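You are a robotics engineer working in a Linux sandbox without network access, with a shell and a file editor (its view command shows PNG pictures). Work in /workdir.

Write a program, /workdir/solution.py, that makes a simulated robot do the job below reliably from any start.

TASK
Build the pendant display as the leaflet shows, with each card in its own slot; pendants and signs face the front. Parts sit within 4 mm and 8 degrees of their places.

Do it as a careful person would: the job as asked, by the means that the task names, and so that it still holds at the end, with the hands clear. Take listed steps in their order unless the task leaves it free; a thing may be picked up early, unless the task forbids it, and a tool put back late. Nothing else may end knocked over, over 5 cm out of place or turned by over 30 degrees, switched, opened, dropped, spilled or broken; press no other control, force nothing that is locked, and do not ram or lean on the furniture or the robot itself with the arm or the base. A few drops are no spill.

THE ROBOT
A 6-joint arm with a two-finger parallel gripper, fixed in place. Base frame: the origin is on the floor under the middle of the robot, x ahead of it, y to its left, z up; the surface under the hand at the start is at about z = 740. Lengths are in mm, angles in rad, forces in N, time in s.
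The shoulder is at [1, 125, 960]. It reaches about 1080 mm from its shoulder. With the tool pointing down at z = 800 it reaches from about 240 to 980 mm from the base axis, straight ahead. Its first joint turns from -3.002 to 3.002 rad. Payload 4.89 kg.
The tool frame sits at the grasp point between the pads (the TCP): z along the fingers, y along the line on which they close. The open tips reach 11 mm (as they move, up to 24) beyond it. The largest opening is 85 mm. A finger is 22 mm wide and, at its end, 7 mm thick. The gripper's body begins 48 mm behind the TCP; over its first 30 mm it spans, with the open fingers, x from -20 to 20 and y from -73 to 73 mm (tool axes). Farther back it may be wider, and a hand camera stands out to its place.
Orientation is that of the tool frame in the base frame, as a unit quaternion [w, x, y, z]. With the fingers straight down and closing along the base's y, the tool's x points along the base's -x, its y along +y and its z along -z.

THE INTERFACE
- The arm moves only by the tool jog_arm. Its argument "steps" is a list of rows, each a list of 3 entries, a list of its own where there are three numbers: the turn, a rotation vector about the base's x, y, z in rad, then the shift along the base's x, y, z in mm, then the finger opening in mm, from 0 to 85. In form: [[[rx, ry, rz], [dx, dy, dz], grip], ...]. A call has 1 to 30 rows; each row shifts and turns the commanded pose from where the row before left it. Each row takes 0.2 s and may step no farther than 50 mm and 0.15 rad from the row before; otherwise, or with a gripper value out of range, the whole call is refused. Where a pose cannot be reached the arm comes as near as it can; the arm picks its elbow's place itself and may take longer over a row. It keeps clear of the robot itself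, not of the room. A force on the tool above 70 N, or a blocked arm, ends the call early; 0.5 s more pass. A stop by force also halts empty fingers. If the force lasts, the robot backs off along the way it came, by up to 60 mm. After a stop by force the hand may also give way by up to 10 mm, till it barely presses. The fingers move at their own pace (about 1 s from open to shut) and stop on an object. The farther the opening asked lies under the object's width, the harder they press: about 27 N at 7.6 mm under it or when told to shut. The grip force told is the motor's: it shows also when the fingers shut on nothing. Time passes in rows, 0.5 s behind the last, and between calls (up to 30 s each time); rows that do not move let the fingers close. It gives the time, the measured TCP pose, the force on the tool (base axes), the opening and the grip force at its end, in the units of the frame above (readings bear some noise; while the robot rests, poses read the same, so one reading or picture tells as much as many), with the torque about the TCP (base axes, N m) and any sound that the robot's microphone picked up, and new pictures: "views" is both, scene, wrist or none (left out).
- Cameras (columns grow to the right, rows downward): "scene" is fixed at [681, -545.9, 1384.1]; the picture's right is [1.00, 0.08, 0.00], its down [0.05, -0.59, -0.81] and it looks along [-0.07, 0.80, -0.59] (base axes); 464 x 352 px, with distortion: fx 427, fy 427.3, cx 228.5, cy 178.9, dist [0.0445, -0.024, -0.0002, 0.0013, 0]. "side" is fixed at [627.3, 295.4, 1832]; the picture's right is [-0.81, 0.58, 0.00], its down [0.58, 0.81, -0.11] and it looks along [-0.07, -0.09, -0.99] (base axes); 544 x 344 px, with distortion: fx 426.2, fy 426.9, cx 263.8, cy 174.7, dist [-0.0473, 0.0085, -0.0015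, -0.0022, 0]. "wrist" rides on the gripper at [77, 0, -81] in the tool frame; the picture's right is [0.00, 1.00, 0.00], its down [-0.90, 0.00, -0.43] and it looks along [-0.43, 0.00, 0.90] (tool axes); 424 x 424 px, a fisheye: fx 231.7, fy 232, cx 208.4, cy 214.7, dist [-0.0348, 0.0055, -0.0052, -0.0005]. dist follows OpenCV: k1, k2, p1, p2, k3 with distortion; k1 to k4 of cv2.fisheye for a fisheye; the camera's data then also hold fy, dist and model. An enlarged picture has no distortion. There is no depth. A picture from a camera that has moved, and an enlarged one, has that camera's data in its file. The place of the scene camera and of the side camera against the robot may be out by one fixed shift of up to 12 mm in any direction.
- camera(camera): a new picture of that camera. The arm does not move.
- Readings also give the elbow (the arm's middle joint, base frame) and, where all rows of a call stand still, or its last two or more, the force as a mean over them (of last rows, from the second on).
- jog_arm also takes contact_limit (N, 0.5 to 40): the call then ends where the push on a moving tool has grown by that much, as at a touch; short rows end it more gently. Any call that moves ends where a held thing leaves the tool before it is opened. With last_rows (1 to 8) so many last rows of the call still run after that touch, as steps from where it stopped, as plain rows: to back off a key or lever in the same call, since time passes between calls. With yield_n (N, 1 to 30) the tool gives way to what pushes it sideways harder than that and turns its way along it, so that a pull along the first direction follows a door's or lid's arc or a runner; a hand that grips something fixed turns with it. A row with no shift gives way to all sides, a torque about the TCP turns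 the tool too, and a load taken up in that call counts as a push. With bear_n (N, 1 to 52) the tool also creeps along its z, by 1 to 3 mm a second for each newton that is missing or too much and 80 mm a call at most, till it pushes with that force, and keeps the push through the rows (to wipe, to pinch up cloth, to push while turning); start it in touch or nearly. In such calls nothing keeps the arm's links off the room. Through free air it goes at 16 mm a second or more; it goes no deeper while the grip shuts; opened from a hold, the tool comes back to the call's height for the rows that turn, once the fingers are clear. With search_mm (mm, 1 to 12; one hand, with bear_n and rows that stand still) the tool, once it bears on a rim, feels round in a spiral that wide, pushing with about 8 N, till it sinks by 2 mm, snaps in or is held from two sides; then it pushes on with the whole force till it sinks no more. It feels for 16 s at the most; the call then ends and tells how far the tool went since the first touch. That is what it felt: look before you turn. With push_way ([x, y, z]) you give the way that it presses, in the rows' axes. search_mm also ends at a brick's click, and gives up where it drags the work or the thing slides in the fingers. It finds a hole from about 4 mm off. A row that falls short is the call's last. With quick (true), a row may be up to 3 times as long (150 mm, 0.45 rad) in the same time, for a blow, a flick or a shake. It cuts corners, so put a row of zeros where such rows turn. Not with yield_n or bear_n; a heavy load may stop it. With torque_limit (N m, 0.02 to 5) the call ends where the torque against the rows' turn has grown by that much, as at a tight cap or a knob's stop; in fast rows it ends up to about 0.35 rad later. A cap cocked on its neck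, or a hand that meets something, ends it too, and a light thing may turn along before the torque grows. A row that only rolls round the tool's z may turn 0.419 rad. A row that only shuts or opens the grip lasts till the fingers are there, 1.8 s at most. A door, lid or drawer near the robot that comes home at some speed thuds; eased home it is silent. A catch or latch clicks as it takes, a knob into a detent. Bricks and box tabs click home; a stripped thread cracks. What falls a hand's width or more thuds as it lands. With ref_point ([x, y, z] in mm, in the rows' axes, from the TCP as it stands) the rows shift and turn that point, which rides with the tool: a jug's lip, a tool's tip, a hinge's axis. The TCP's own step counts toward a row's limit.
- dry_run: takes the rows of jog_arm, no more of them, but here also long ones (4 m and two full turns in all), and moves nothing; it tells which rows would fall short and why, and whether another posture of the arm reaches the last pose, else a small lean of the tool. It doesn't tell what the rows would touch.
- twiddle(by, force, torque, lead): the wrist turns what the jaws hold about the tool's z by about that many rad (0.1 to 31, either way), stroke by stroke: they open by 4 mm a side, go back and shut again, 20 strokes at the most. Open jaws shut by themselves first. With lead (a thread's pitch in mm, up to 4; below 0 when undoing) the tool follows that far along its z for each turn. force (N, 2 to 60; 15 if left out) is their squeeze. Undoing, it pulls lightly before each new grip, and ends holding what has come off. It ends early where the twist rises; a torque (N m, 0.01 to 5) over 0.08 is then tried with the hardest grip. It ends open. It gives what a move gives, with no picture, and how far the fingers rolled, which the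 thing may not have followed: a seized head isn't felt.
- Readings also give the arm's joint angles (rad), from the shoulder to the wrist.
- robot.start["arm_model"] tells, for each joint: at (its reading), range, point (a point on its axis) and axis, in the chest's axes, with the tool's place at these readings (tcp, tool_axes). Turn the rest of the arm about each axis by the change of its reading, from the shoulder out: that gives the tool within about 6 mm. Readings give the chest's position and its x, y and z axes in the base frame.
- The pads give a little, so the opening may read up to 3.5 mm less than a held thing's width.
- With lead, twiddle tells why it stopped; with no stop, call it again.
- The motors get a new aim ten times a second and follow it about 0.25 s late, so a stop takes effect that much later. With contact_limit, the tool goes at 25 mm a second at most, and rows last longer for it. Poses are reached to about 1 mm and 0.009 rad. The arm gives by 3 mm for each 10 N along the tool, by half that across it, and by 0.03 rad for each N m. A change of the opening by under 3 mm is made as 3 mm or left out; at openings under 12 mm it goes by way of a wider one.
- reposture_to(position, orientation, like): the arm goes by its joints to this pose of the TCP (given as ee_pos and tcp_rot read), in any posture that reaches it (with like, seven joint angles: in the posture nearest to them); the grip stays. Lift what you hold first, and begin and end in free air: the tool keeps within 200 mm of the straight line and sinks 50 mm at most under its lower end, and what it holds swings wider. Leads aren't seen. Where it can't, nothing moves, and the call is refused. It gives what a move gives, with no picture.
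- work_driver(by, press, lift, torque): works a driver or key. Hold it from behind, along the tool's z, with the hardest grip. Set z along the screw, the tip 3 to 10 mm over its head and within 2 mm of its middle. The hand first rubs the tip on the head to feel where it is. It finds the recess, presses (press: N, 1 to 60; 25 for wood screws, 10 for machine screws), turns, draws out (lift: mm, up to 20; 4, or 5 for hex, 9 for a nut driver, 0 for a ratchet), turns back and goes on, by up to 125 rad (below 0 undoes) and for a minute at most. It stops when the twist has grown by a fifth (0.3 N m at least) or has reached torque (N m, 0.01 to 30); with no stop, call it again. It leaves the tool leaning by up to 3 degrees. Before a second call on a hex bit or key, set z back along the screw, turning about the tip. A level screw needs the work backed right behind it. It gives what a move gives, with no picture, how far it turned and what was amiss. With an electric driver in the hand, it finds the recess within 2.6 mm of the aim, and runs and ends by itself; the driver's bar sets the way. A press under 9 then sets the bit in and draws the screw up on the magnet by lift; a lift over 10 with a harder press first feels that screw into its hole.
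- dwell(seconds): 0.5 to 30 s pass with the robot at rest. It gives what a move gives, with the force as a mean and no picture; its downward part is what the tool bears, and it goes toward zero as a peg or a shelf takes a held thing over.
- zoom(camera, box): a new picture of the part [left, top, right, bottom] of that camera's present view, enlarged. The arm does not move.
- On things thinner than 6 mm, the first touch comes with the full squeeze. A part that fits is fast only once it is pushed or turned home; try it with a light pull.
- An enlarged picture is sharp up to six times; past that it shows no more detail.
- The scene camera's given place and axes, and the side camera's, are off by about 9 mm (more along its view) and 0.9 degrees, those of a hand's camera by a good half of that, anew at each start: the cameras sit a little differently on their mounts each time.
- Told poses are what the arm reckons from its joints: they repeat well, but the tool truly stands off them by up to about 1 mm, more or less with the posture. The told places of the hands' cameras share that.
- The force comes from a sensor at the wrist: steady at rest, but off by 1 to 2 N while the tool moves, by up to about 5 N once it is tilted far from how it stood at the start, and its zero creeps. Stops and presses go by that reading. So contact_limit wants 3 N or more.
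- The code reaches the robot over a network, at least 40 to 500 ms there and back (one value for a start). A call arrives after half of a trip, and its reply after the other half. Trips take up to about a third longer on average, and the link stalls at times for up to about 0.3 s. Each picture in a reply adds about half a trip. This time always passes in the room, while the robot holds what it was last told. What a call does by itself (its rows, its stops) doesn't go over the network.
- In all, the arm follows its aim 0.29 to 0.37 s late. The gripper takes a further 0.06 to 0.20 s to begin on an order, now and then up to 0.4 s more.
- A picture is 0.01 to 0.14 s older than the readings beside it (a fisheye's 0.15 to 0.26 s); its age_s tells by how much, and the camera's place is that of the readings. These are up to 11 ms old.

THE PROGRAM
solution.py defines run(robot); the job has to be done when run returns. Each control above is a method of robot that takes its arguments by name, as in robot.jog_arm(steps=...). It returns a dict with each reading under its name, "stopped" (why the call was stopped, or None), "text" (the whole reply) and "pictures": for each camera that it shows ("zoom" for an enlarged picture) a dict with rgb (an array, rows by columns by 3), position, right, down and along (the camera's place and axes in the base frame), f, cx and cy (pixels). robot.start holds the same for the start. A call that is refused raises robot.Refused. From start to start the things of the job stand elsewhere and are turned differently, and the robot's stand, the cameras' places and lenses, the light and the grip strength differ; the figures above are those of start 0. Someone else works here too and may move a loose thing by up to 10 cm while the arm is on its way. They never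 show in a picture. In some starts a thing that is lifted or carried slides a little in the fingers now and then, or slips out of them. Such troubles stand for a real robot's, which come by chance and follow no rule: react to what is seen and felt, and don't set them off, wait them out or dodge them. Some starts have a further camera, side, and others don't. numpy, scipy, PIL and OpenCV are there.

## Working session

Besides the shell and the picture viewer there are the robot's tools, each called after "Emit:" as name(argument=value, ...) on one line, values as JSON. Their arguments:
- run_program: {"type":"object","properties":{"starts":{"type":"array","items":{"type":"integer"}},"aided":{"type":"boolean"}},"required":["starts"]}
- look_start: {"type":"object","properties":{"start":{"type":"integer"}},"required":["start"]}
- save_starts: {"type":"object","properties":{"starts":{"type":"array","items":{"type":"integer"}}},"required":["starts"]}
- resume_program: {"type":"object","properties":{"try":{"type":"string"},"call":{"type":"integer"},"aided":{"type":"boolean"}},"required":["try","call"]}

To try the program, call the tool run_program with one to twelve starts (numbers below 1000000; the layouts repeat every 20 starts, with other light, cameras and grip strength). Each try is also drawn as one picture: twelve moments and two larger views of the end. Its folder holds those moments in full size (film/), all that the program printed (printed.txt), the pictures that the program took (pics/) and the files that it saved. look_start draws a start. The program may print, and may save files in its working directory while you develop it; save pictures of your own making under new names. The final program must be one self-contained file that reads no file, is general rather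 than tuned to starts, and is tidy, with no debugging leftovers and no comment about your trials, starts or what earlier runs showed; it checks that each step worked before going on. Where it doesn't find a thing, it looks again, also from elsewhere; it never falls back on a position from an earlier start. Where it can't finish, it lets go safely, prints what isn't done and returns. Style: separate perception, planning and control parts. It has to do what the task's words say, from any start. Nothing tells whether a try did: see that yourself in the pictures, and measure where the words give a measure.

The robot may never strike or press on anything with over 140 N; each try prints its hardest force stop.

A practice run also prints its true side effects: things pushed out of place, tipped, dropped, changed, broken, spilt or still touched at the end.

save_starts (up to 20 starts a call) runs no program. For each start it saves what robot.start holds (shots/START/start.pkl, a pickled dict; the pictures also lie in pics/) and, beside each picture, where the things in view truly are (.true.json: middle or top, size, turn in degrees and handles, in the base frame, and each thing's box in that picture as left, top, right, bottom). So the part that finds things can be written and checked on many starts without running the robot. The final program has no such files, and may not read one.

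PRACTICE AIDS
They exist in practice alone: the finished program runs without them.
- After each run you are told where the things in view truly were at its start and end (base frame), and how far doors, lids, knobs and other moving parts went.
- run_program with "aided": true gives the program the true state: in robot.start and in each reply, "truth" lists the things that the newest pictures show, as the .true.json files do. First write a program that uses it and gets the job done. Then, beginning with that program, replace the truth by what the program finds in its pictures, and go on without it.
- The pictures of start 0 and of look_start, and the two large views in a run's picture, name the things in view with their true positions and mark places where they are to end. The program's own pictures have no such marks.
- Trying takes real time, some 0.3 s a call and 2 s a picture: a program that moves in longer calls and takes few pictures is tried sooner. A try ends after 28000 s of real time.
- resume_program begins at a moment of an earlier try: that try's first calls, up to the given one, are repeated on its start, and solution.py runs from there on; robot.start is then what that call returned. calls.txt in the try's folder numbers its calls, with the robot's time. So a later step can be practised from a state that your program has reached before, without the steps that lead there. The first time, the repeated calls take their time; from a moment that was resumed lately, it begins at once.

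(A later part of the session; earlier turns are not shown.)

Emit:
run_program(starts=[102,104,106,109,111,114,117,119], aided=true)

```text
start 102: the program ran to its end; ended at 3274 s after 1082 calls; force stops 1, the hardest at 70 N; side effects: none; picture: runs/027_start102/film.png
truly, at the start (base frame, mm): display base middle [689.0, 127.0, 749.0], turned -130.0 degrees; stepped side middle [429.0, 256.0, 810.0], turned -45.0 degrees; stepped side middle [536.0, 363.0, 810.0], turned -45.0 degrees; slotted rail middle [372.0, 420.0, 767.0], turned 45.0 degrees; slotted rail middle [409.0, 383.0, 767.0], turned 45.0 degrees; slotted rail middle [445.0, 347.0, 767.0], turned 45.0 degrees; header sign middle [518.0, 274.0, 773.0], turned -135.0 degrees; brass nameplate middle [787.0, -132.0, 773.0], turned -46.0 degrees; round pendant card middle [895.0, -28.0, 775.0], turned -46.0 degrees; bar pendant card middle [871.0, -151.0, 775.0], turned -46.0 degrees; ring pendant card middle [882.0, 61.0, 775.0], turned -46.0 degrees; diamond pendant card middle [858.0, -63.0, 775.0], turned -46.0 degrees; bar pendant card middle [770.0, -48.0, 775.0], turned -46.0 degrees; ring pendant card middle [983.0, -42.0, 775.0], turned -46.0 degrees; diamond pendant card middle [908.0, -115.0, 775.0], turned -46.0 degrees; round pendant card middle [807.0, -12.0, 775.0], turned -46.0 degrees
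truly, at the end (base frame, mm): display base middle [689.0, 127.0, 749.0], turned -130.0 degrees; stepped side middle [784.0, 216.0, 814.0], turned -130.0 degrees; stepped side middle [616.0, 18.0, 814.0], turned -130.0 degrees; slotted rail middle [665.0, 146.0, 781.0], turned 50.0 degrees; slotted rail middle [692.0, 124.0, 803.0], turned 50.0 degrees; slotted rail middle [720.0, 100.0, 825.0], turned 50.0 degrees; header sign middle [742.0, 82.0, 879.0], turned -130.0 degrees; brass nameplate middle [637.0, 171.0, 764.0], turned -130.0 degrees; round pendant card middle [720.0, 217.0, 807.0], turned -130.0 degrees; bar pendant card middle [682.0, 170.0, 807.0], turned -130.0 degrees; ring pendant card middle [647.0, 122.0, 807.0], turned -130.0 degrees; diamond pendant card middle [606.0, 78.0, 807.0], turned -130.0 degrees; bar pendant card middle [748.0, 195.0, 829.0], turned -130.0 degrees; ring pendant card middle [709.0, 149.0, 829.0], turned -130.0 degrees; diamond pendant card middle [671.0, 102.0, 829.0], turned -130.0 degrees; round pendant card middle [631.0, 57.0, 829.0], turned -130.0 degrees
top rail: the part slipped out of the fingers.
top rail: the rail is not where it was.
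black bar card: the black bar card is not between the fingers.
white diamond card: the part slipped out of the fingers.
nameplate: the part slipped out of the fingers.
The display is built.

start 104: the program ran to its end; ended at 3964 s after 1412 calls; force stops 0; side effects: none; picture: runs/027_start104/film.png
truly, at the start (base frame, mm): display base middle [490.0, 184.0, 749.0], turned -36.0 degrees; stepped side middle [252.0, 291.0, 810.0], turned -45.0 degrees; stepped side middle [359.0, 399.0, 810.0], turned -45.0 degrees; slotted rail middle [195.0, 455.0, 767.0], turned 45.0 degrees; slotted rail middle [232.0, 419.0, 767.0], turned 45.0 degrees; slotted rail middle [269.0, 382.0, 767.0], turned 45.0 degrees; header sign middle [341.0, 310.0, 773.0], turned -135.0 degrees; brass nameplate middle [626.0, -101.0, 773.0], turned -43.0 degrees; round pendant card middle [728.0, 9.0, 775.0], turned -43.0 degrees; bar pendant card middle [711.0, -116.0, 775.0], turned -43.0 degrees; ring pendant card middle [711.0, 96.0, 775.0], turned -43.0 degrees; diamond pendant card middle [693.0, -29.0, 775.0], turned -43.0 degrees; bar pendant card middle [605.0, -18.0, 775.0], turned -43.0 degrees; ring pendant card middle [817.0, -1.0, 775.0], turned -43.0 degrees; diamond pendant card middle [746.0, -78.0, 775.0], turned -43.0 degrees; round pendant card middle [640.0, 20.0, 775.0], turned -43.0 degrees
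truly, at the end (base frame, mm): display base middle [496.0, 177.0, 749.0], turned -38.0 degrees; stepped side middle [607.0, 109.0, 814.0], turned -38.0 degrees; stepped side middle [402.0, 269.0, 814.0], turned -38.0 degrees; slotted rail middle [498.0, 180.0, 803.0], turned -38.0 degrees; slotted rail middle [477.0, 153.0, 781.0], turned -38.0 degrees; slotted rail middle [269.0, 382.0, 767.0], turned 0.0 degrees; header sign middle [317.0, 268.0, 886.0], turned -45.0 degrees; brass nameplate middle [625.0, -100.0, 773.0], turned -43.0 degrees; round pendant card middle [403.0, 205.0, 807.0], turned -38.0 degrees; bar pendant card middle [451.0, 169.0, 807.0], turned -38.0 degrees; ring pendant card middle [498.0, 132.0, 807.0], turned -38.0 degrees; diamond pendant card middle [547.0, 98.0, 807.0], turned -38.0 degrees; bar pendant card middle [428.0, 237.0, 829.0], turned -38.0 degrees; ring pendant card middle [472.0, 197.0, 829.0], turned -38.0 degrees; diamond pendant card middle [519.0, 160.0, 829.0], turned -38.0 degrees; round pendant card middle [674.0, 60.0, 775.0], turned -43.0 degrees
top rail: the rail is not where it was.
black diamond card: the part slipped out of the fingers.
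The black diamond card has to wait: what carries it is not in place.
top rail: the part slipped out of the fingers.
black diamond card: the part slipped out of the fingers.
black bar card: the part slipped out of the fingers.
header: the fingers met something at the header.
The header has to wait: there is no room to grip the header.
top rail: the rail is not between the fingers.
The top rail has to wait: what carries it is not in place.
The left side has to wait: it can't be found.
The right side has to wait: it can't be found.
nameplate: there is no free way for the arm.
The nameplate has to wait: it can't be found.
The left side has to wait: it can't be found.
The right side has to wait: it can't be found.
The nameplate has to wait: it can't be found.
The left side has to wait: it can't be found.
The right side has to wait: it can't be found.
The nameplate has to wait: it can't be found.
Not in place: left side, right side, bottom rail, middle rail, top rail, black ring card,

start 106: the program ran to its end; ended at 3058 s after 1138 calls; force stops 0; side effects: none; picture: runs/027_start106/film.png
truly, at the start (base frame, mm): display base middle [629.0, 315.0, 749.0], turned -44.0 degrees; stepped side middle [358.0, 397.0, 810.0], turned -45.0 degrees; stepped side middle [465.0, 505.0, 810.0], turned -45.0 degrees; slotted rail middle [301.0, 562.0, 767.0], turned 45.0 degrees; slotted rail middle [338.0, 525.0, 767.0], turned 45.0 degrees; slotted rail middle [375.0, 488.0, 767.0], turned 45.0 degrees; header sign middle [447.0, 416.0, 773.0], turned -135.0 degrees; brass nameplate middle [730.0, 1.0, 773.0], turned -45.0 degrees; round pendant card middle [836.0, 106.0, 775.0], turned -45.0 degrees; bar pendant card middle [814.0, -18.0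, 775.0], turned -45.0 degrees; ring pendant card middle [823.0, 194.0, 775.0], turned -45.0 degrees; diamond pendant card middle [800.0, 70.0, 775.0], turned -45.0 degrees; bar pendant card middle [712.0, 84.0, 775.0], turned -45.0 degrees; ring pendant card middle [924.0, 92.0, 775.0], turned -45.0 degrees; diamond pendant card middle [850.0, 19.0, 775.0], turned -45.0 degrees; round pendant card middle [749.0, 121.0, 775.0], turned -45.0 degrees
truly, at the end (base frame, mm): display base middle [629.0, 315.0, 749.0], turned -44.0 degrees; stepped side middle [547.0, 418.0, 814.0], turned -44.0 degrees; stepped side middle [732.0, 235.0, 814.0], turned -44.0 degrees; slotted rail middle [657.0, 346.0, 825.0], turned -44.0 degrees; slotted rail middle [607.0, 294.0, 781.0], turned -45.0 degrees; slotted rail middle [633.0, 320.0, 803.0], turned -45.0 degrees; header sign middle [677.0, 365.0, 879.0], turned -44.0 degrees; brass nameplate middle [581.0, 266.0, 764.0], turned -44.0 degrees; round pendant card middle [541.0, 356.0, 807.0], turned -45.0 degrees; bar pendant card middle [583.0, 314.0, 807.0], turned -45.0 degrees; ring pendant card middle [627.0, 271.0, 807.0], turned -45.0 degrees; diamond pendant card middle [672.0, 233.0, 807.0], turned -45.0 degrees; bar pendant card middle [569.0, 384.0, 829.0], turned -45.0 degrees; ring pendant card middle [610.0, 338.0, 829.0], turned -45.0 degrees; diamond pendant card middle [653.0, 298.0, 829.0], turned -45.0 degrees; round pendant card middle [694.0, 254.0, 829.0], turned -45.0 degrees
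black ring card: the black ring card is not where it was.
black ring card: the black ring card is not where it was.
black ring card: the black ring card is not where it was.
black ring card: the black ring card is not where it was.
black ring card: the black ring card is not where it was.
black ring card: the black ring card is not where it was.
black ring card: the black ring card is not where it was.
black ring card: the black ring card is not where it was.
black bar card: the black ring card is not where it was.
white ring card: the fingers met something at the white ring card.
black diamond card: the black diamond card is not where it was.
Not in place: black ring card.

start 109: the program ran to its end; ended at 1709 s after 681 calls; force stops 0; side effects: none; picture: runs/027_start109/film.png
truly, at the start (base frame, mm): display base middle [479.0, 256.0, 749.0], turned -45.0 degrees; stepped side middle [216.0, 327.0, 810.0], turned -45.0 degrees; stepped side middle [324.0, 434.0, 810.0], turned -45.0 degrees; slotted rail middle [160.0, 491.0, 767.0], turned 45.0 degrees; slotted rail middle [196.0, 454.0, 767.0], turned 45.0 degrees; slotted rail middle [233.0, 417.0, 767.0], turned 45.0 degrees; header sign middle [305.0, 345.0, 773.0], turned -135.0 degrees; brass nameplate middle [573.0, -60.0, 773.0], turned -47.0 degrees; round pendant card middle [682.0, 43.0, 775.0], turned -47.0 degrees; bar pendant card middle [656.0, -80.0, 775.0], turned -47.0 degrees; ring pendant card middle [671.0, 132.0, 775.0], turned -47.0 degrees; diamond pendant card middle [645.0, 8.0, 775.0], turned -47.0 degrees; bar pendant card middle [558.0, 25.0, 775.0], turned -47.0 degrees; ring pendant card middle [770.0, 27.0, 775.0], turned -47.0 degrees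; diamond pendant card middle [694.0, -44.0, 775.0], turned -47.0 degrees; round pendant card middle [595.0, 60.0, 775.0], turned -47.0 degrees
truly, at the end (base frame, mm): display base middle [479.0, 256.0, 749.0], turned -45.0 degrees; stepped side middle [581.0, 173.0, 814.0], turned -45.0 degrees; stepped side middle [399.0, 359.0, 814.0], turned -45.0 degrees; slotted rail middle [508.0, 284.0, 825.0], turned 135.0 degrees; slotted rail middle [482.0, 259.0, 803.0], turned 135.0 degrees; slotted rail middle [457.0, 234.0, 781.0], turned 134.0 degrees; header sign middle [529.0, 304.0, 879.0], turned -46.0 degrees; brass nameplate middle [430.0, 208.0, 764.0], turned -45.0 degrees; round pendant card middle [392.0, 296.0, 807.0], turned -46.0 degrees; bar pendant card middle [434.0, 254.0, 807.0], turned -46.0 degrees; ring pendant card middle [476.0, 211.0, 807.0], turned -46.0 degrees; diamond pendant card middle [518.0, 167.0, 807.0], turned -46.0 degrees; bar pendant card middle [417.0, 321.0, 829.0], turned -45.0 degrees; ring pendant card middle [459.0, 279.0, 829.0], turned -45.0 degrees; diamond pendant card middle [502.0, 235.0, 829.0], turned -45.0 degrees; round pendant card middle [544.0, 193.0, 829.0], turned -45.0 degrees
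The display is built.

start 111: the program ran to its end; ended at 3121 s after 1135 calls; force stops 0; side effects: none; picture: runs/027_start111/film.png
truly, at the start (base frame, mm): display base middle [591.0, 150.0, 749.0], turned 48.0 degrees; stepped side middle [361.0, 258.0, 810.0], turned -45.0 degrees; stepped side middle [469.0, 365.0, 810.0], turned -45.0 degrees; slotted rail middle [305.0, 422.0, 767.0], turned 45.0 degrees; slotted rail middle [342.0, 385.0, 767.0], turned 45.0 degrees; slotted rail middle [378.0, 349.0, 767.0], turned 45.0 degrees; header sign middle [450.0, 276.0, 773.0], turned -135.0 degrees; brass nameplate middle [710.0, -138.0, 773.0], turned -47.0 degrees; round pendant card middle [819.0, -36.0, 775.0], turned -47.0 degrees; bar pendant card middle [793.0, -159.0, 775.0], turned -47.0 degrees; ring pendant card middle [809.0, 53.0, 775.0], turned -47.0 degrees; diamond pendant card middle [782.0, -70.0, 775.0], turned -47.0 degrees; bar pendant card middle [695.0, -53.0, 775.0], turned -47.0 degrees; ring pendant card middle [907.0, -52.0, 775.0], turned -47.0 degrees; diamond pendant card middle [831.0, -123.0, 775.0], turned -47.0 degrees; round pendant card middle [732.0, -18.0, 775.0], turned -47.0 degrees
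truly, at the end (base frame, mm): display base middle [590.0, 151.0, 749.0], turned 47.0 degrees; stepped side middle [668.0, 257.0, 814.0], turned 47.0 degrees; stepped side middle [491.0, 66.0, 814.0], turned 47.0 degrees; slotted rail middle [613.0, 130.0, 781.0], turned 47.0 degrees; slotted rail middle [586.0, 154.0, 803.0], turned 47.0 degrees; slotted rail middle [560.0, 178.0, 825.0], turned 47.0 degrees; header sign middle [540.0, 198.0, 879.0], turned 47.0 degrees; brass nameplate middle [639.0, 104.0, 764.0], turned 47.0 degrees; round pendant card middle [553.0, 61.0, 807.0], turned 47.0 degrees; bar pendant card middle [594.0, 105.0, 807.0], turned 47.0 degrees; ring pendant card middle [635.0, 149.0, 807.0], turned 47.0 degrees; diamond pendant card middle [677.0, 194.0, 807.0], turned 47.0 degrees; bar pendant card middle [527.0, 86.0, 829.0], turned 47.0 degrees; ring pendant card middle [568.0, 129.0, 829.0], turned 47.0 degrees; diamond pendant card middle [606.0, 176.0, 829.0], turned 47.0 degrees; round pendant card middle [650.0, 218.0, 829.0], turned 47.0 degrees
teal bar card: the teal bar card does not go into its place.
nameplate: the nameplate is not between the fingers.
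nameplate: the nameplate is not between the fingers.
The display is built.

start 114: the program ran to its end; ended at 3993 s after 1516 calls; force stops 0; side effects: none; picture: runs/027_start114/film.png
truly, at the start (base frame, mm): display base middle [547.0, 292.0, 749.0], turned -41.0 degrees; stepped side middle [287.0, 397.0, 810.0], turned -45.0 degrees; stepped side middle [395.0, 505.0, 810.0], turned -45.0 degrees; slotted rail middle [230.0, 562.0, 767.0], turned 45.0 degrees; slotted rail middle [267.0, 525.0, 767.0], turned 45.0 degrees; slotted rail middle [426.0, 370.0, 767.0], turned 46.0 degrees; header sign middle [376.0, 416.0, 773.0], turned -135.0 degrees; brass nameplate middle [646.0, -4.0, 773.0], turned -45.0 degrees; round pendant card middle [752.0, 102.0, 775.0], turned -45.0 degrees; bar pendant card middle [730.0, -22.0, 775.0], turned -45.0 degrees; ring pendant card middle [739.0, 190.0, 775.0], turned -45.0 degrees; diamond pendant card middle [716.0, 65.0, 775.0], turned -45.0 degrees; bar pendant card middle [628.0, 80.0, 775.0], turned -45.0 degrees; ring pendant card middle [840.0, 88.0, 775.0], turned -45.0 degrees; diamond pendant card middle [767.0, 15.0, 775.0], turned -45.0 degrees; round pendant card middle [665.0, 116.0, 775.0], turned -45.0 degrees
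truly, at the end (base frame, mm): display base middle [548.0, 292.0, 749.0], turned -41.0 degrees; stepped side middle [656.0, 218.0, 814.0], turned -41.0 degrees; stepped side middle [459.0, 388.0, 814.0], turned -41.0 degrees; slotted rail middle [527.0, 268.0, 781.0], turned -41.0 degrees; slotted rail middle [574.0, 322.0, 825.0], turned -40.0 degrees; slotted rail middle [551.0, 295.0, 803.0], turned -41.0 degrees; header sign middle [593.0, 343.0, 879.0], turned -41.0 degrees; brass nameplate middle [504.0, 242.0, 764.0], turned -41.0 degrees; round pendant card middle [457.0, 324.0, 807.0], turned -41.0 degrees; bar pendant card middle [505.0, 289.0, 807.0], turned -41.0 degrees; ring pendant card middle [549.0, 248.0, 807.0], turned -41.0 degrees; diamond pendant card middle [596.0, 210.0, 807.0], turned -41.0 degrees; bar pendant card middle [481.0, 353.0, 829.0], turned -41.0 degrees; ring pendant card middle [526.0, 313.0, 829.0], turned -41.0 degrees; diamond pendant card middle [701.0, 152.0, 775.0], turned 135.0 degrees; round pendant card middle [620.0, 237.0, 829.0], turned -41.0 degrees
teal diamond card: the teal diamond card is not under the fingertips.
teal diamond card: the teal diamond card is not under the fingertips.
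teal diamond card: the teal diamond card is not under the fingertips.
teal diamond card: the teal diamond card is not between the fingers.
The teal diamond card has to wait: what carries it is not in place.
middle rail: the rail is not where it was.
teal diamond card: the teal diamond card is not between the fingers.
Not in place: teal diamond card.

start 117: the program ran to its end; ended at 4091 s after 1547 calls; force stops 0; side effects: none; picture: runs/027_start117/film.png
truly, at the start (base frame, mm): display base middle [540.0, 178.0, 749.0], turned -45.0 degrees; stepped side middle [287.0, 256.0, 810.0], turned -45.0 degrees; stepped side middle [395.0, 363.0, 810.0], turned -45.0 degrees; slotted rail middle [230.0, 420.0, 767.0], turned 45.0 degrees; slotted rail middle [267.0, 383.0, 767.0], turned 45.0 degrees; slotted rail middle [304.0, 347.0, 767.0], turned 45.0 degrees; header sign middle [376.0, 274.0, 773.0], turned -135.0 degrees; brass nameplate middle [638.0, -133.0, 773.0], turned -50.0 degrees; round pendant card middle [752.0, -36.0, 775.0], turned -50.0 degrees; bar pendant card middle [720.0, -158.0, 775.0], turned -50.0 degrees; ring pendant card middle [747.0, 53.0, 775.0], turned -50.0 degrees; diamond pendant card middle [713.0, -69.0, 775.0], turned -50.0 degrees; bar pendant card middle [627.0, -47.0, 775.0], turned -50.0 degrees; ring pendant card middle [839.0, -57.0, 775.0], turned -50.0 degrees; diamond pendant card middle [760.0, -124.0, 775.0], turned -50.0 degrees; round pendant card middle [666.0, -14.0, 775.0], turned -50.0 degrees
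truly, at the end (base frame, mm): display base middle [539.0, 177.0, 749.0], turned -45.0 degrees; stepped side middle [642.0, 96.0, 814.0], turned -45.0 degrees; stepped side middle [458.0, 280.0, 814.0], turned -45.0 degrees; slotted rail middle [568.0, 206.0, 825.0], turned 135.0 degrees; slotted rail middle [542.0, 181.0, 803.0], turned 135.0 degrees; slotted rail middle [518.0, 155.0, 781.0], turned 135.0 degrees; header sign middle [588.0, 226.0, 879.0], turned -45.0 degrees; brass nameplate middle [491.0, 130.0, 764.0], turned -45.0 degrees; round pendant card middle [452.0, 215.0, 807.0], turned -45.0 degrees; bar pendant card middle [498.0, 176.0, 807.0], turned -45.0 degrees; ring pendant card middle [537.0, 131.0, 807.0], turned -45.0 degrees; diamond pendant card middle [580.0, 89.0, 807.0], turned -45.0 degrees; bar pendant card middle [476.0, 242.0, 829.0], turned -45.0 degrees; ring pendant card middle [519.0, 199.0, 829.0], turned -45.0 degrees; diamond pendant card middle [561.0, 158.0, 829.0], turned -45.0 degrees; round pendant card middle [606.0, 118.0, 829.0], turned -45.0 degrees
white round card: the white round card is not where it was.
The white round card has to wait: what carries it is not in place.
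header: the header is not between the fingers.
header: the header is not between the fingers.
The display is built.

start 119: the program ran to its end; ended at 1917 s after 656 calls; force stops 0; side effects: none; picture: runs/027_start119/film.png
truly, at the start (base frame, mm): display base middle [638.0, 112.0, 749.0], turned 46.0 degrees; stepped side middle [358.0, 256.0, 810.0], turned -45.0 degrees; stepped side middle [465.0, 363.0, 810.0], turned -45.0 degrees; slotted rail middle [301.0, 420.0, 767.0], turned 45.0 degrees; slotted rail middle [338.0, 383.0, 767.0], turned 45.0 degrees; slotted rail middle [375.0, 347.0, 767.0], turned 45.0 degrees; header sign middle [447.0, 274.0, 773.0], turned -135.0 degrees; brass nameplate middle [713.0, -140.0, 773.0], turned -47.0 degrees; round pendant card middle [823.0, -38.0, 775.0], turned -47.0 degrees; bar pendant card middle [797.0, -161.0, 775.0], turned -47.0 degrees; ring pendant card middle [812.0, 51.0, 775.0], turned -47.0 degrees; diamond pendant card middle [786.0, -73.0, 775.0], turned -47.0 degrees; bar pendant card middle [698.0, -56.0, 775.0], turned -47.0 degrees; ring pendant card middle [911.0, -55.0, 775.0], turned -47.0 degrees; diamond pendant card middle [835.0, -126.0, 775.0], turned -47.0 degrees; round pendant card middle [736.0, -21.0, 775.0], turned -47.0 degrees
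truly, at the end (base frame, mm): display base middle [638.0, 112.0, 749.0], turned 46.0 degrees; stepped side middle [719.0, 216.0, 814.0], turned 46.0 degrees; stepped side middle [537.0, 29.0, 814.0], turned 46.0 degrees; slotted rail middle [634.0, 115.0, 803.0], turned 46.0 degrees; slotted rail middle [660.0, 90.0, 781.0], turned 46.0 degrees; slotted rail middle [609.0, 141.0, 825.0], turned -134.0 degrees; header sign middle [589.0, 160.0, 879.0], turned 46.0 degrees; brass nameplate middle [688.0, 64.0, 764.0], turned 46.0 degrees; round pendant card middle [599.0, 23.0, 807.0], turned 46.0 degrees; bar pendant card middle [641.0, 67.0, 807.0], turned 46.0 degrees; ring pendant card middle [683.0, 109.0, 807.0], turned 46.0 degrees; diamond pendant card middle [724.0, 153.0, 807.0], turned 46.0 degrees; bar pendant card middle [573.0, 48.0, 829.0], turned 46.0 degrees; ring pendant card middle [615.0, 91.0, 829.0], turned 46.0 degrees; diamond pendant card middle [657.0, 135.0, 829.0], turned 46.0 degrees; round pendant card middle [699.0, 176.0, 829.0], turned 46.0 degrees
top rail: the rail is not where it was.
The display is built.
```

```bash
cd /workdir; ls; ls runs 2>/dev/null | tail; wc -l src/*.py; cat dev/build.sh; cat dev/sm2.py
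```

```text
__pycache__
bak_src_019
bak_src_024
dev
pics
runs
shots
solution.py
src
src_old
start0
tmp
025_start52
026_start50
027_start102
027_start104
027_start106
027_start109
027_start111
027_start114
027_start117
027_start119
   133 src/10_geometry.py
   213 src/20_models.py
   218 src/25_leaflet.py
   242 src/30_vision.py
   305 src/35_finding.py
   206 src/37_hunting.py
   164 src/40_planning.py
   311 src/45_grasps.py
   171 src/50_control.py
   298 src/55_survey.py
   291 src/60_job.py
  2552 total
#!/bin/bash
# usage: build.sh [extra dev files...]
cd /workdir; cat src/*.py "$@" > solution.py; python3 -m py_compile solution.py && wc -l solution.py
import sys,re
for d in sys.argv[1:]:
    print('==',d); line=''
    for l in open(d+'/notes.txt'):
        m=re.match(r'\[(\d+)\|(\d+)\] (\S+) ?(.*)',l)
        if not m:
            if l.strip(): line+=l[:200]
            continue
        k,r=m[3],m[4]; f=[float(x) for x in re.findall(r'-?\d+\.\d*',r)]
        if k=='DROP': line+='\n%s|%s DROP %s %s'%(m[1],m[2],r.split(' [')[0],[round(x) for x in f[:3]])
        elif k=='hunt': line+=' H%.2f%s'%(f[0],str([round(x) for x in f[1:4]]).replace(' ',''))
        elif k=='examine': line+=' E%.2f'%max(f[:-6])
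        elif k=='MOVE' and (line.count('\n') or 'Place' in r) and ('Place' in r or f[0]>3): line+=' M(%s%s %.0f w%.0f)'%('P' if 'Place' in r else 'S','t'*(f[-1]>.3),f[0],float(r.split()[-2]))
        elif k=='SEATED': line+=' ok' if f[0]>=0.45 else ' BAD%.2f'%f[0]
        elif k=='TROUBLE' and r!='x': line+='\n  %s|%s T:%s'%(m[1],m[2],r[:50])
        elif k in('FAILED','CRASH','DRAG','drag','dragged'): line+='\n  %s|%s %s %s'%(m[1],m[2],k,re.sub(' +',' ',r)[:110])
        elif k=='down' and not r.startswith('(0, 0)'): line+=' p'
    print(line)
```

```bash
cd /workdir; python3 dev/sm2.py runs/027_start104 runs/027_start106 runs/027_start114 runs/027_start102 | cut -c1-600
```

```text
== runs/027_start104
 p ok
68|25 DROP side [299, 266, 843] H1.68[270,281,825] E0.82 p ok ok ok
  168|67 T:the rail is not where it was E0.22 H2.04[304,331,767] E0.87 ok ok E0.86 ok ok
258|101 DROP black diamond card [532, 156, 915] H1.20[524,141,780] E0.76
  277|111 DRAG black diamond card 81.3481031424836 [521.405 137.578 826.539 -2.992 0.959 0. ] [-24.411 17.438 0. ]
  282|111 drag 0.3 [-0.2 -0.5 0.4] [ 0.246 0.077 -3.331 -0.002 -0.003 0.003]
  283|111 dragged [ 0.4 -2.5 4. ] [-23.7 16.8 -4.8] [-24.411 17.438 0. ] E0.16 H1.27[523,141,780] E0.77
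  306|123 DRAG black diamond card 81.8883419031666 [520.897 137.173 826.381 -2.999 0.935 0. ] [ 24.682 -17.053 0. ]
  311|123 drag 0.4 [-0.3 -0.1 0.4] [ 0.349 0.88 1.377 0.003 -0.007 -0.001]
  312|123 dragged [-3.6 0.4 6. ] [ 25. -17.2 -0.9] [ 24.682 -17.053 0. ] E0.30 H1.32[528,140,779] E0.74
  338|135 DRAG black diamond card 86.33569031196866 [523.362 133.069 824.742 -3.004 0.921 0. ] [-24.848 16.81 0. ]
  342|135 drag 0.6 [-0.5 0.7 0. ] [-0.24 -0.32 2.976 0.004 0.001 0.006]
  343|135 dragged [ 3. -1.3 4.3] [-23.8 16.5 -7.6] [-24.848 16.81 0. ] E0.56 H0.68[524,151,784] E0.58 H1.25[529,161,779] E0.73 M(P 2 w2) E0.89 M(P 2 w24) E0.84 M(P 4 w24)
  430|169 T:the part slipped out of the fingers H2.37[490,187,803] E0.86 M(P 4 w24) E0.93
  472|185 DRAG black diamond card -11.304702905543174 [535.748 152.338 787.175 -2.992 0.957 0. ] [17.408 24.433 0. ]
  477|185 drag 0.0 [-0.1 0.6 0.5] [ 0.004 -0.096 1.777 0.003 -0.005 0.003]
  478|185 dragged [-2.2 -0.8 5.6] [17.6 23.2 -0.1] [17.408 24.433 0. ] E0.84 E0.94 E0.94
  496|191 DRAG black diamond card 1.500389033453768 [552.768 174.729 785.798 2.796 1.433 -0. ] [-4.83 29.609 0. ]
  500|191 drag 0.2 [-0.3 0.1 0.4] [ 0.206 -0.004 0.178 0.003 -0.002 -0. ]
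  501|191 dragged [ 0.4 -2.1 4.7] [-5.4 29.3 -0.2] [-4.83 29.609 0. ] E0.87
  509|193 DRAG black diamond card 1.49961110805026 [547.996 204.007 785.989 2.796 1.432 -0. ] [ 4.819 -29.61 0. ]
  513|193 drag 0.3 [0. 0.9 0.8] [ 0.31 0.3 0.172 0.005 0.002 -0. ]
  514|193 dragged [-0.1 3.1 4.7] [ 5.7 -29.5 0. ] [ 4.819 -29.61 0. ] E0.85 M(P 26 w44) E0.82
  548|201 FAILED black diamond card what carries it is not in place ok
  588|218 T:the part slipped out of the fingers H2.24[278,375,767] E0.82 ok ok
  656|242 T:the part slipped out of the fingers H1.53[649,-56,778] E0.72 M(P 15 w2) E0.87 ok p ok
758|274 DROP black bar card [585, 164, 916] H1.68[569,74,793] E0.81 M(P 22 w44) E0.87
  810|293 T:the part slipped out of the fingers H1.46[764,48,775] E0.89 ok ok ok p p ok ok ok ok
975|342 DROP white ring card [527, 135, 901] H1.52[588,120,843] E0.87 ok ok
1044|367 DROP header [522, 242, 903] H1.55[536,237,811] E0.83
  1060|373 DRAG header 39.09477113816145 [521.362 235.418 862.682 -1.15 2.923 0. ] [-20.444 21.955 0. ]
  1064|373 drag 0.3 [-0.8 0.8 0.5] [-0.445 -1.407 -0.083 0.003 -0.001 0.001]
  1065|373 dragged [-1.4 0. 2.3] [-20.7 21.5 -10.2] [-20.444 21.955 0. ] E0.16 H1.35[533,236,810] E0.78
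  1085|381 DRAG header 89.37078991933488 [458.974 305.516 826.066 -0.009 -2.356 -0.004] [ 21.054 -21.371 0. ]
  1090|381 drag -1.1 [ 0.6 1.5 -0.4] [ 1.485 -1.052 -1.125 -0.002 0.005 0.002]
  1091|381 dragged [-3.9 3.9 2.7] [ 20.5 -21.2 0.7] [ 21.054 -21.371 0. ] E0.63 H1.47[539,231,811] E0.77
  1111|389 DRAG header 89.2584918524118 [525.305 234.045 862.985 1.906 -1.943 0.511] [-20.801 21.617 0. ]
  1116|389 drag 0.1 [-0.7 0.6 0.8] [-0.045 -0.221 0.309 0.001 -0.001 0.001]
  1117|389 dragged [ 0.2 -0.4 2.8] [-20.2 21.6 -9.9] [-20.801 21.617 0. ] E0.06 H1.41[539,231,811] E0.66 E0.23
  1142|399 DRAG header 93.99997434998444 [465.07 301.528 827.145 -0.022 -2.356 -0.009] [ 20.805 -21.613 0. ]
  1146|399 drag -0.9 [ 0.4 2.1 -0.5] [ 0.432 0.327 -0.215 -0. 0.005 0.001]
  1147|399 dragged [-4.3 4.9 3.1] [ 19.4 -21.1 2. ] [ 20.805 -21.613 0. ] E0.69 M(P 4 w2) E0.83 M(P 2 w2) p E0.84 M(P 2 w2) E0.86 M(P 2 w2) p E0.87 M(P 5 w24) E0.93 M(S 7 w4)
  1279|436 T:the fingers met something at the header E0.16 H2.10[548,242,787] E0.69 ok ok E0.93
  1313|450 DRAG header 91.50000058440939 [548.219 243.504 815. 1.575 2.718 -0. ] [ 14.923 -26.025 0. ]
  1317|450 drag -0.2 [-0.6 0.5 0.2] [-0.521 -0.165 -0.929 -0.003 -0.003 -0.002]
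  1318|450 dragged [-1.3 6.8 4.9] [ 14.6 -24.2 3. ] [ 14.923 -26.025 0. ] E0.72
  1324|452 DRAG header 94.72806333540234 [559.9 222.132 818.618 1.644 2.677 -0. ] [-24.885 49.048 0. ]
  1328|452 drag 0.0 [-0.6 0.3 0.6] [-0.119 0.238 -1.855 -0. -0.001 -0.002]
  1329|452 dragged [-0.4 0.2 -0.1] [-24.7 48.5 -19.6] [-24.885 49.048 0. ] E0.10 H2.07[560,222,790] E0.72 M(P 2 w2) E0.90 M(P 17 w58) E0.77
  1398|477 FAILED header there is no room to grip the header
  1407|479 T:the rail is not between the fingers E0.00 BAD0.00 E0.00 E0.00 E0.00 E0.00 E0.00 E0.00 E0.00 E0.00 E0.00 E0.00 BAD0.00 E0.00
  1409|479 FAILED top rail what carries it is not in place
  1409|479 FAILED left side it can't be found
  1409|479 FAILED right side it can't be found
  1409|479 T:there is no free way for the arm E0.00
  1411|479 FAILED nameplate it can't be found
  1411|479 FAILED left side it can't be found
  1411|479 FAILED right side it can't be found
  1411|479 FAILED nameplate it can't be found
  1411|479 FAILED left side it can't be found
  1411|479 FAILED right side it can't be found
  1411|479 FAILED nameplate it can't be found
== runs/027_start106
 ok ok
85|33 DROP rail [606, 294, 911] H2.50[606,302,792] E0.83 M(S 4 w24) ok ok ok
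176|67 DROP black ring card [782, 233, 902] H1.44[801,175,774] E0.76 M(P 14 w44)
  199|78 T:the black ring card is not where it was E0.73 M(P 20 w44)
  214|83 T:the black ring card is not where it was E0.75 M(P 23 w44)
  229|88 T:the black ring card is not where it was E0.66 H1.57[805,179,771] E0.79
  260|102 DRAG black ring card 37.788884026888844 [804.992 178.941 803.593 2.905 1.196 -0. ] [ 38.726 -39.055 0. ]
  265|102 drag 0.5 [0.5 0.2 0.8] [ 0.647 0.992 1.867 0.002 0.002 -0.002]
  266|102 dragged [ 0. -0.2 0.8] [ 39.4 -40.1 -19. ] [ 38.726 -39.055 0. ] E0.35 H1.43[805,179,771] E0.79 M(P 29 w44)
  294|115 T:the black ring card is not where it was E0.78 M(P 34 w44)
  309|120 T:the black ring card is not where it was E0.79
  321|124 DRAG black ring card 43.02811276597693 [805.034 178.589 803.918 2.906 1.194 -0. ] [ 38.672 -39.109 0. ]
  326|124 drag 0.6 [0.7 0. 1. ] [ 0.7 0.313 2.497 -0.002 0.007 0. ]
  327|124 dragged [-0.1 0. 1.1] [ 39.2 -39.6 -19.8] [ 38.672 -39.109 0. ] E0.30 H1.46[805,179,772] E0.80 M(P 37 w44)
  355|137 T:the black ring card is not where it was E0.79 M(P 43 w44)
  370|142 T:the black ring card is not where it was E0.67
  382|146 DRAG black ring card 48.66706162450557 [805.145 178.616 802.611 2.907 1.191 -0. ] [ 38.585 -39.195 0. ]
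  387|146 drag 0.8 [0.7 0.6 1.1] [0.538 0.779 0.683 0.004 0. 0.006]
  388|146 dragged [-0.6 0.4 1.8] [ 39.4 -39.4 -20.4] [ 38.585 -39.195 0. ] E0.29 H1.49[805,178,772] E0.80 M(P 49 w44)
  416|159 T:the black ring card is not where it was E0.67 H1.47[805,178,771] E0.81 ok
475|180 DROP black round card [679, 323, 916] H1.93[644,260,801] E0.86 M(P 37 w44) E0.81 ok M(P 12 w44)
  540|202 T:the black ring card is not where it was E0.71 M(P 13 w44) p p p p p p p p p p p p p p p p p
  606|211 T:the black ring card does not go into its place p p p E0.64 H1.50[764,35,776] E0.77 ok ok ok ok ok ok ok
  798|271 T:the fingers met something at the white ring card E0.80 ok p p ok p p p ok ok
907|304 DROP nameplate [578, 264, 794] H2.67[560,226,742] E0.77
  926|314 DRAG nameplate -6.556518270178774 [560.378 225.647 768.26 1.26 2.878 -0. ] [-29.976 1.199 0. ]
  930|314 drag 1.3 [ 0.3 -0.1 1.3] [0.432 0.38 1.417 0.003 0.006 0.001]
  931|314 dragged [ 1.6 -0.1 4.6] [-30.2 1.6 0. ] [-29.976 1.199 0. ] E0.87 M(P 19 w32) E0.77 M(P 19 w3) E0.79 p p p ok ok E0.73 ok ok ok ok ok ok ok ok ok ok ok ok M(Pt 19 w44) E0.88 M(S 18 w44) ok ok E0.68 ok ok ok ok ok ok ok ok ok ok ok ok M(Pt 17 w44)
  1097|363 T:the black diamond card is not where it was E0.66 H1.43[636,368,853] E0.77 ok ok ok ok ok ok ok ok ok ok ok ok ok
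== runs/027_start114
 M(P 3 w24)
44|18 DROP rail [299, 481, 902] H2.32[313,477,767] E0.89 ok
94|37 DROP side [582, 253, 852] H1.35[532,278,825] E0.71 ok ok ok M(Pt 24 w24) E0.87 M(Pt 18 w18) E0.83 ok ok ok ok ok ok ok
387|137 DROP teal diamond card [608, 226, 894] H1.25[602,222,787] E0.73
  407|147 DRAG teal diamond card 81.5000249276594 [595.524 214.491 842.484 1.073 2.953 -0. ] [-23.007 19.253 0. ]
  411|147 drag 1.3 [-0.4 -0.5 1.6] [ 0.784 -0.519 1.507 -0. -0.003 -0.003]
  412|147 dragged [-1.1 -2.6 5.8] [-22.4 19.4 4.7] [-23.007 19.253 0. ] E0.34 H0.68[600,237,787] E0.75
  436|159 DRAG teal diamond card 85.21421242014411 [589.661 222.748 828.268 2.837 1.349 -0. ] [-23.273 18.931 0. ]
  441|159 T:the teal diamond card is not under the fingertips E0.69
  453|163 DRAG teal diamond card 50.98088613413012 [590.134 221.841 829.052 2.805 1.415 -0. ] [-64.351 47.528 0. ]
  458|163 T:the teal diamond card is not under the fingertips E0.62 H0.78[587,236,802] E0.39 H1.14[604,228,773] E0.30 E0.35
  499|181 DRAG teal diamond card 45.72551890947264 [590.422 221.357 829.585 2.781 1.461 -0. ] [ 2.534 -13.769 0. ]
  504|181 T:the teal diamond card is not under the fingertips E0.59 H0.79[595,230,802] E0.37 H1.16[604,228,773] E0.60 E0.33 M(P 2 w2) p p E0.86 M(P 2 w2) E0.85 M(P 2 w2) E0.81 M(P 2 w2) p p E0.84 M(P 2 w2) p p p p p p E0.87 M(P 2 w2) p p p p p p E0.86 M(P 2 w24) E0.89 M(P 3 w24) E0.90 M(P 17 w24) E0.91 M(P 18 w2)
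  799|267 T:the teal diamond card is not between the fingers E0.26 H1.61[613,250,761] E0.74
  829|281 DRAG teal diamond card 0.6207076118574868 [612.535 249.256 786.207 -2.309 2.13 0. ] [-29.903 -2.414 0. ]
  834|281 drag 1.5 [ 0.2 -0.4 1.7] [ 0.565 -0.03 0.881 0.001 -0.002 0.006]
  835|281 dragged [2.1 0.1 4.4] [-28.5 -2.8 -0.2] [-29.903 -2.414 0. ] E0.79
  841|283 DRAG teal diamond card 1.4999600092332201 [584.483 246.903 786.162 -1.321 2.85 0. ] [19.391 22.891 0. ]
  846|283 drag 1.3 [ 0. -0.5 1. ] [ 0.194 0.053 1.204 -0.002 -0.002 -0.002]
  847|283 dragged [-2. -2.1 6.3] [19.2 22.7 0. ] [19.391 22.891 0. ] E0.73 E0.91 E0.92 E0.91 M(P 23 w44) E0.81
  898|298 FAILED teal diamond card what carries it is not in place ok
  933|314 T:the rail is not where it was E0.27 H1.57[252,529,775] E0.90 ok ok M(S 4 w24) ok ok ok p ok ok ok ok p ok M(Pt 19 w44)
  1135|377 T:the teal diamond card is not between the fingers E0.85 ok ok ok ok E0.69 ok p p ok
1264|413 DROP white diamond card [693, 93, 873] H1.58[742,40,781] E0.78 M(S 18 w2) ok
1315|433 DROP header [431, 394, 902] H2.01[412,365,776] E0.81 M(S 7 w4) ok
1365|452 DROP nameplate [499, 235, 794] H2.21[496,193,741] E0.81
  1385|462 DRAG nameplate -6.702039029149109 [496.207 193.115 768.824 1.147 2.925 -0. ] [-20.387 -22.008 0. ]
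  1389|462 drag 1.4 [0.4 0. 1.8] [ 0.573 0.467 1.94 0.001 0.001 -0.005]
  1390|462 dragged [0.5 1.7 3.5] [-21. -22.7 0. ] [-20.387 -22.008 0. ] E0.77 M(P 19 w32) E0.45 H1.99[370,419,795] E0.74 M(P 20 w3) E0.81 p ok ok ok ok ok ok ok ok ok ok ok ok ok ok ok ok ok ok ok ok ok ok ok ok ok ok ok ok ok ok ok ok ok ok ok ok ok ok ok ok
== runs/027_start102

38|15 DROP side [750, 219, 838] H1.54[700,227,825] E0.71 ok ok ok
137|56 DROP rail [693, 123, 843] H2.06[674,140,802] E0.93 ok
  185|75 T:the part slipped out of the fingers H2.21[447,345,768] E0.91
  204|83 T:the rail is not where it was E0.34 H1.96[473,282,767] E0.93 ok ok ok
270|108 DROP black ring card [906, 12, 842] H1.47[935,10,776] E0.80 ok ok
340|132 DROP black round card [721, 64, 917] H1.96[690,-32,752] E0.82
  360|142 DRAG black round card 0.14192393080437604 [680.578 -44.582 776.679 -2.18 -1.018 -1.259] [-51.386 -61.315 -0. ]
  365|142 drag 3.4 [ 2.4 -1.4 4.5] [-0.94 1.181 0.938 0.003 -0.005 -0.001]
  367|142 dragged [ 1.7 -0.8 3.1] [-51.5 -61. -12.2] [-51.386 -61.315 -0. ] E0.16 H2.02[688,-43,751] E0.71
  392|154 DRAG black round card 6.051510218664859 [696.284 -46.203 777.871 -1.895 -1.652 -0.785] [-63.762 -48.315 -0. ]
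  397|154 drag 2.9 [ 1.9 -0.2 3.5] [ 0.465 -1.002 0.594 -0. -0.004 -0.003]
  399|154 dragged [ 2.1 -0.6 2.7] [-62.2 -49.6 -9.5] [-63.762 -48.315 -0. ] E0.27 H2.11[674,-54,751] E0.75 M(P 8 w62) E0.89 M(S 18 w44) ok
486|181 DROP black bar card [755, 29, 918] H2.41[758,49,753] E0.88 M(P 4 w44)
  515|193 T:the black bar card is not between the fingers E0.58 H2.38[770,57,752] E0.84 M(P 5 w44) E0.88 M(P 21 w44) E0.90 ok ok ok ok ok ok ok
737|259 DROP white ring card [702, 110, 902] H2.06[754,46,754] E0.80 M(P 7 w62) E0.80 M(S 18 w44) ok
  813|283 T:the part slipped out of the fingers H1.91[863,-61,776] E0.81 ok ok
883|309 DROP nameplate [634, 174, 930] H1.47[632,147,778] E0.36 H1.89[642,155,760] E0.94
  908|321 DRAG nameplate -0.9960610441255966 [641.422 172.413 782.102 1.649 -1.536 0.952] [-60.428 52.426 0. ]
  913|321 drag -0.3 [-1.1 -0.1 0.8] [ 1.15 -0.764 -1.212 -0.002 0.003 -0.001]
  915|321 dragged [-1.2 -1.2 0.7] [-60.8 51.2 -19.3] [-60.428 52.426 0. ] E0.37 H2.36[605,187,742] E0.95
  940|333 DRAG nameplate -6.937292772399099 [605.126 187.091 768.326 2.849 1.323 -0. ] [-2.518 29.894 0. ]
  944|333 drag 3.5 [ 0.3 -0.7 2.9] [ 0.499 0.21 0.206 -0.005 -0. -0. ]
  945|333 dragged [ 1. -3. 6.6] [-2.1 28.3 0.2] [-2.518 29.894 0. ] E0.84 M(P 20 w32) p E0.67 H1.87[513,279,794] E0.87 M(P 20 w3) E0.87
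  1033|360 T:the part slipped out of the fingers H1.95[548,306,760] E0.90 ok ok ok ok ok ok ok ok ok ok ok ok ok ok ok
```

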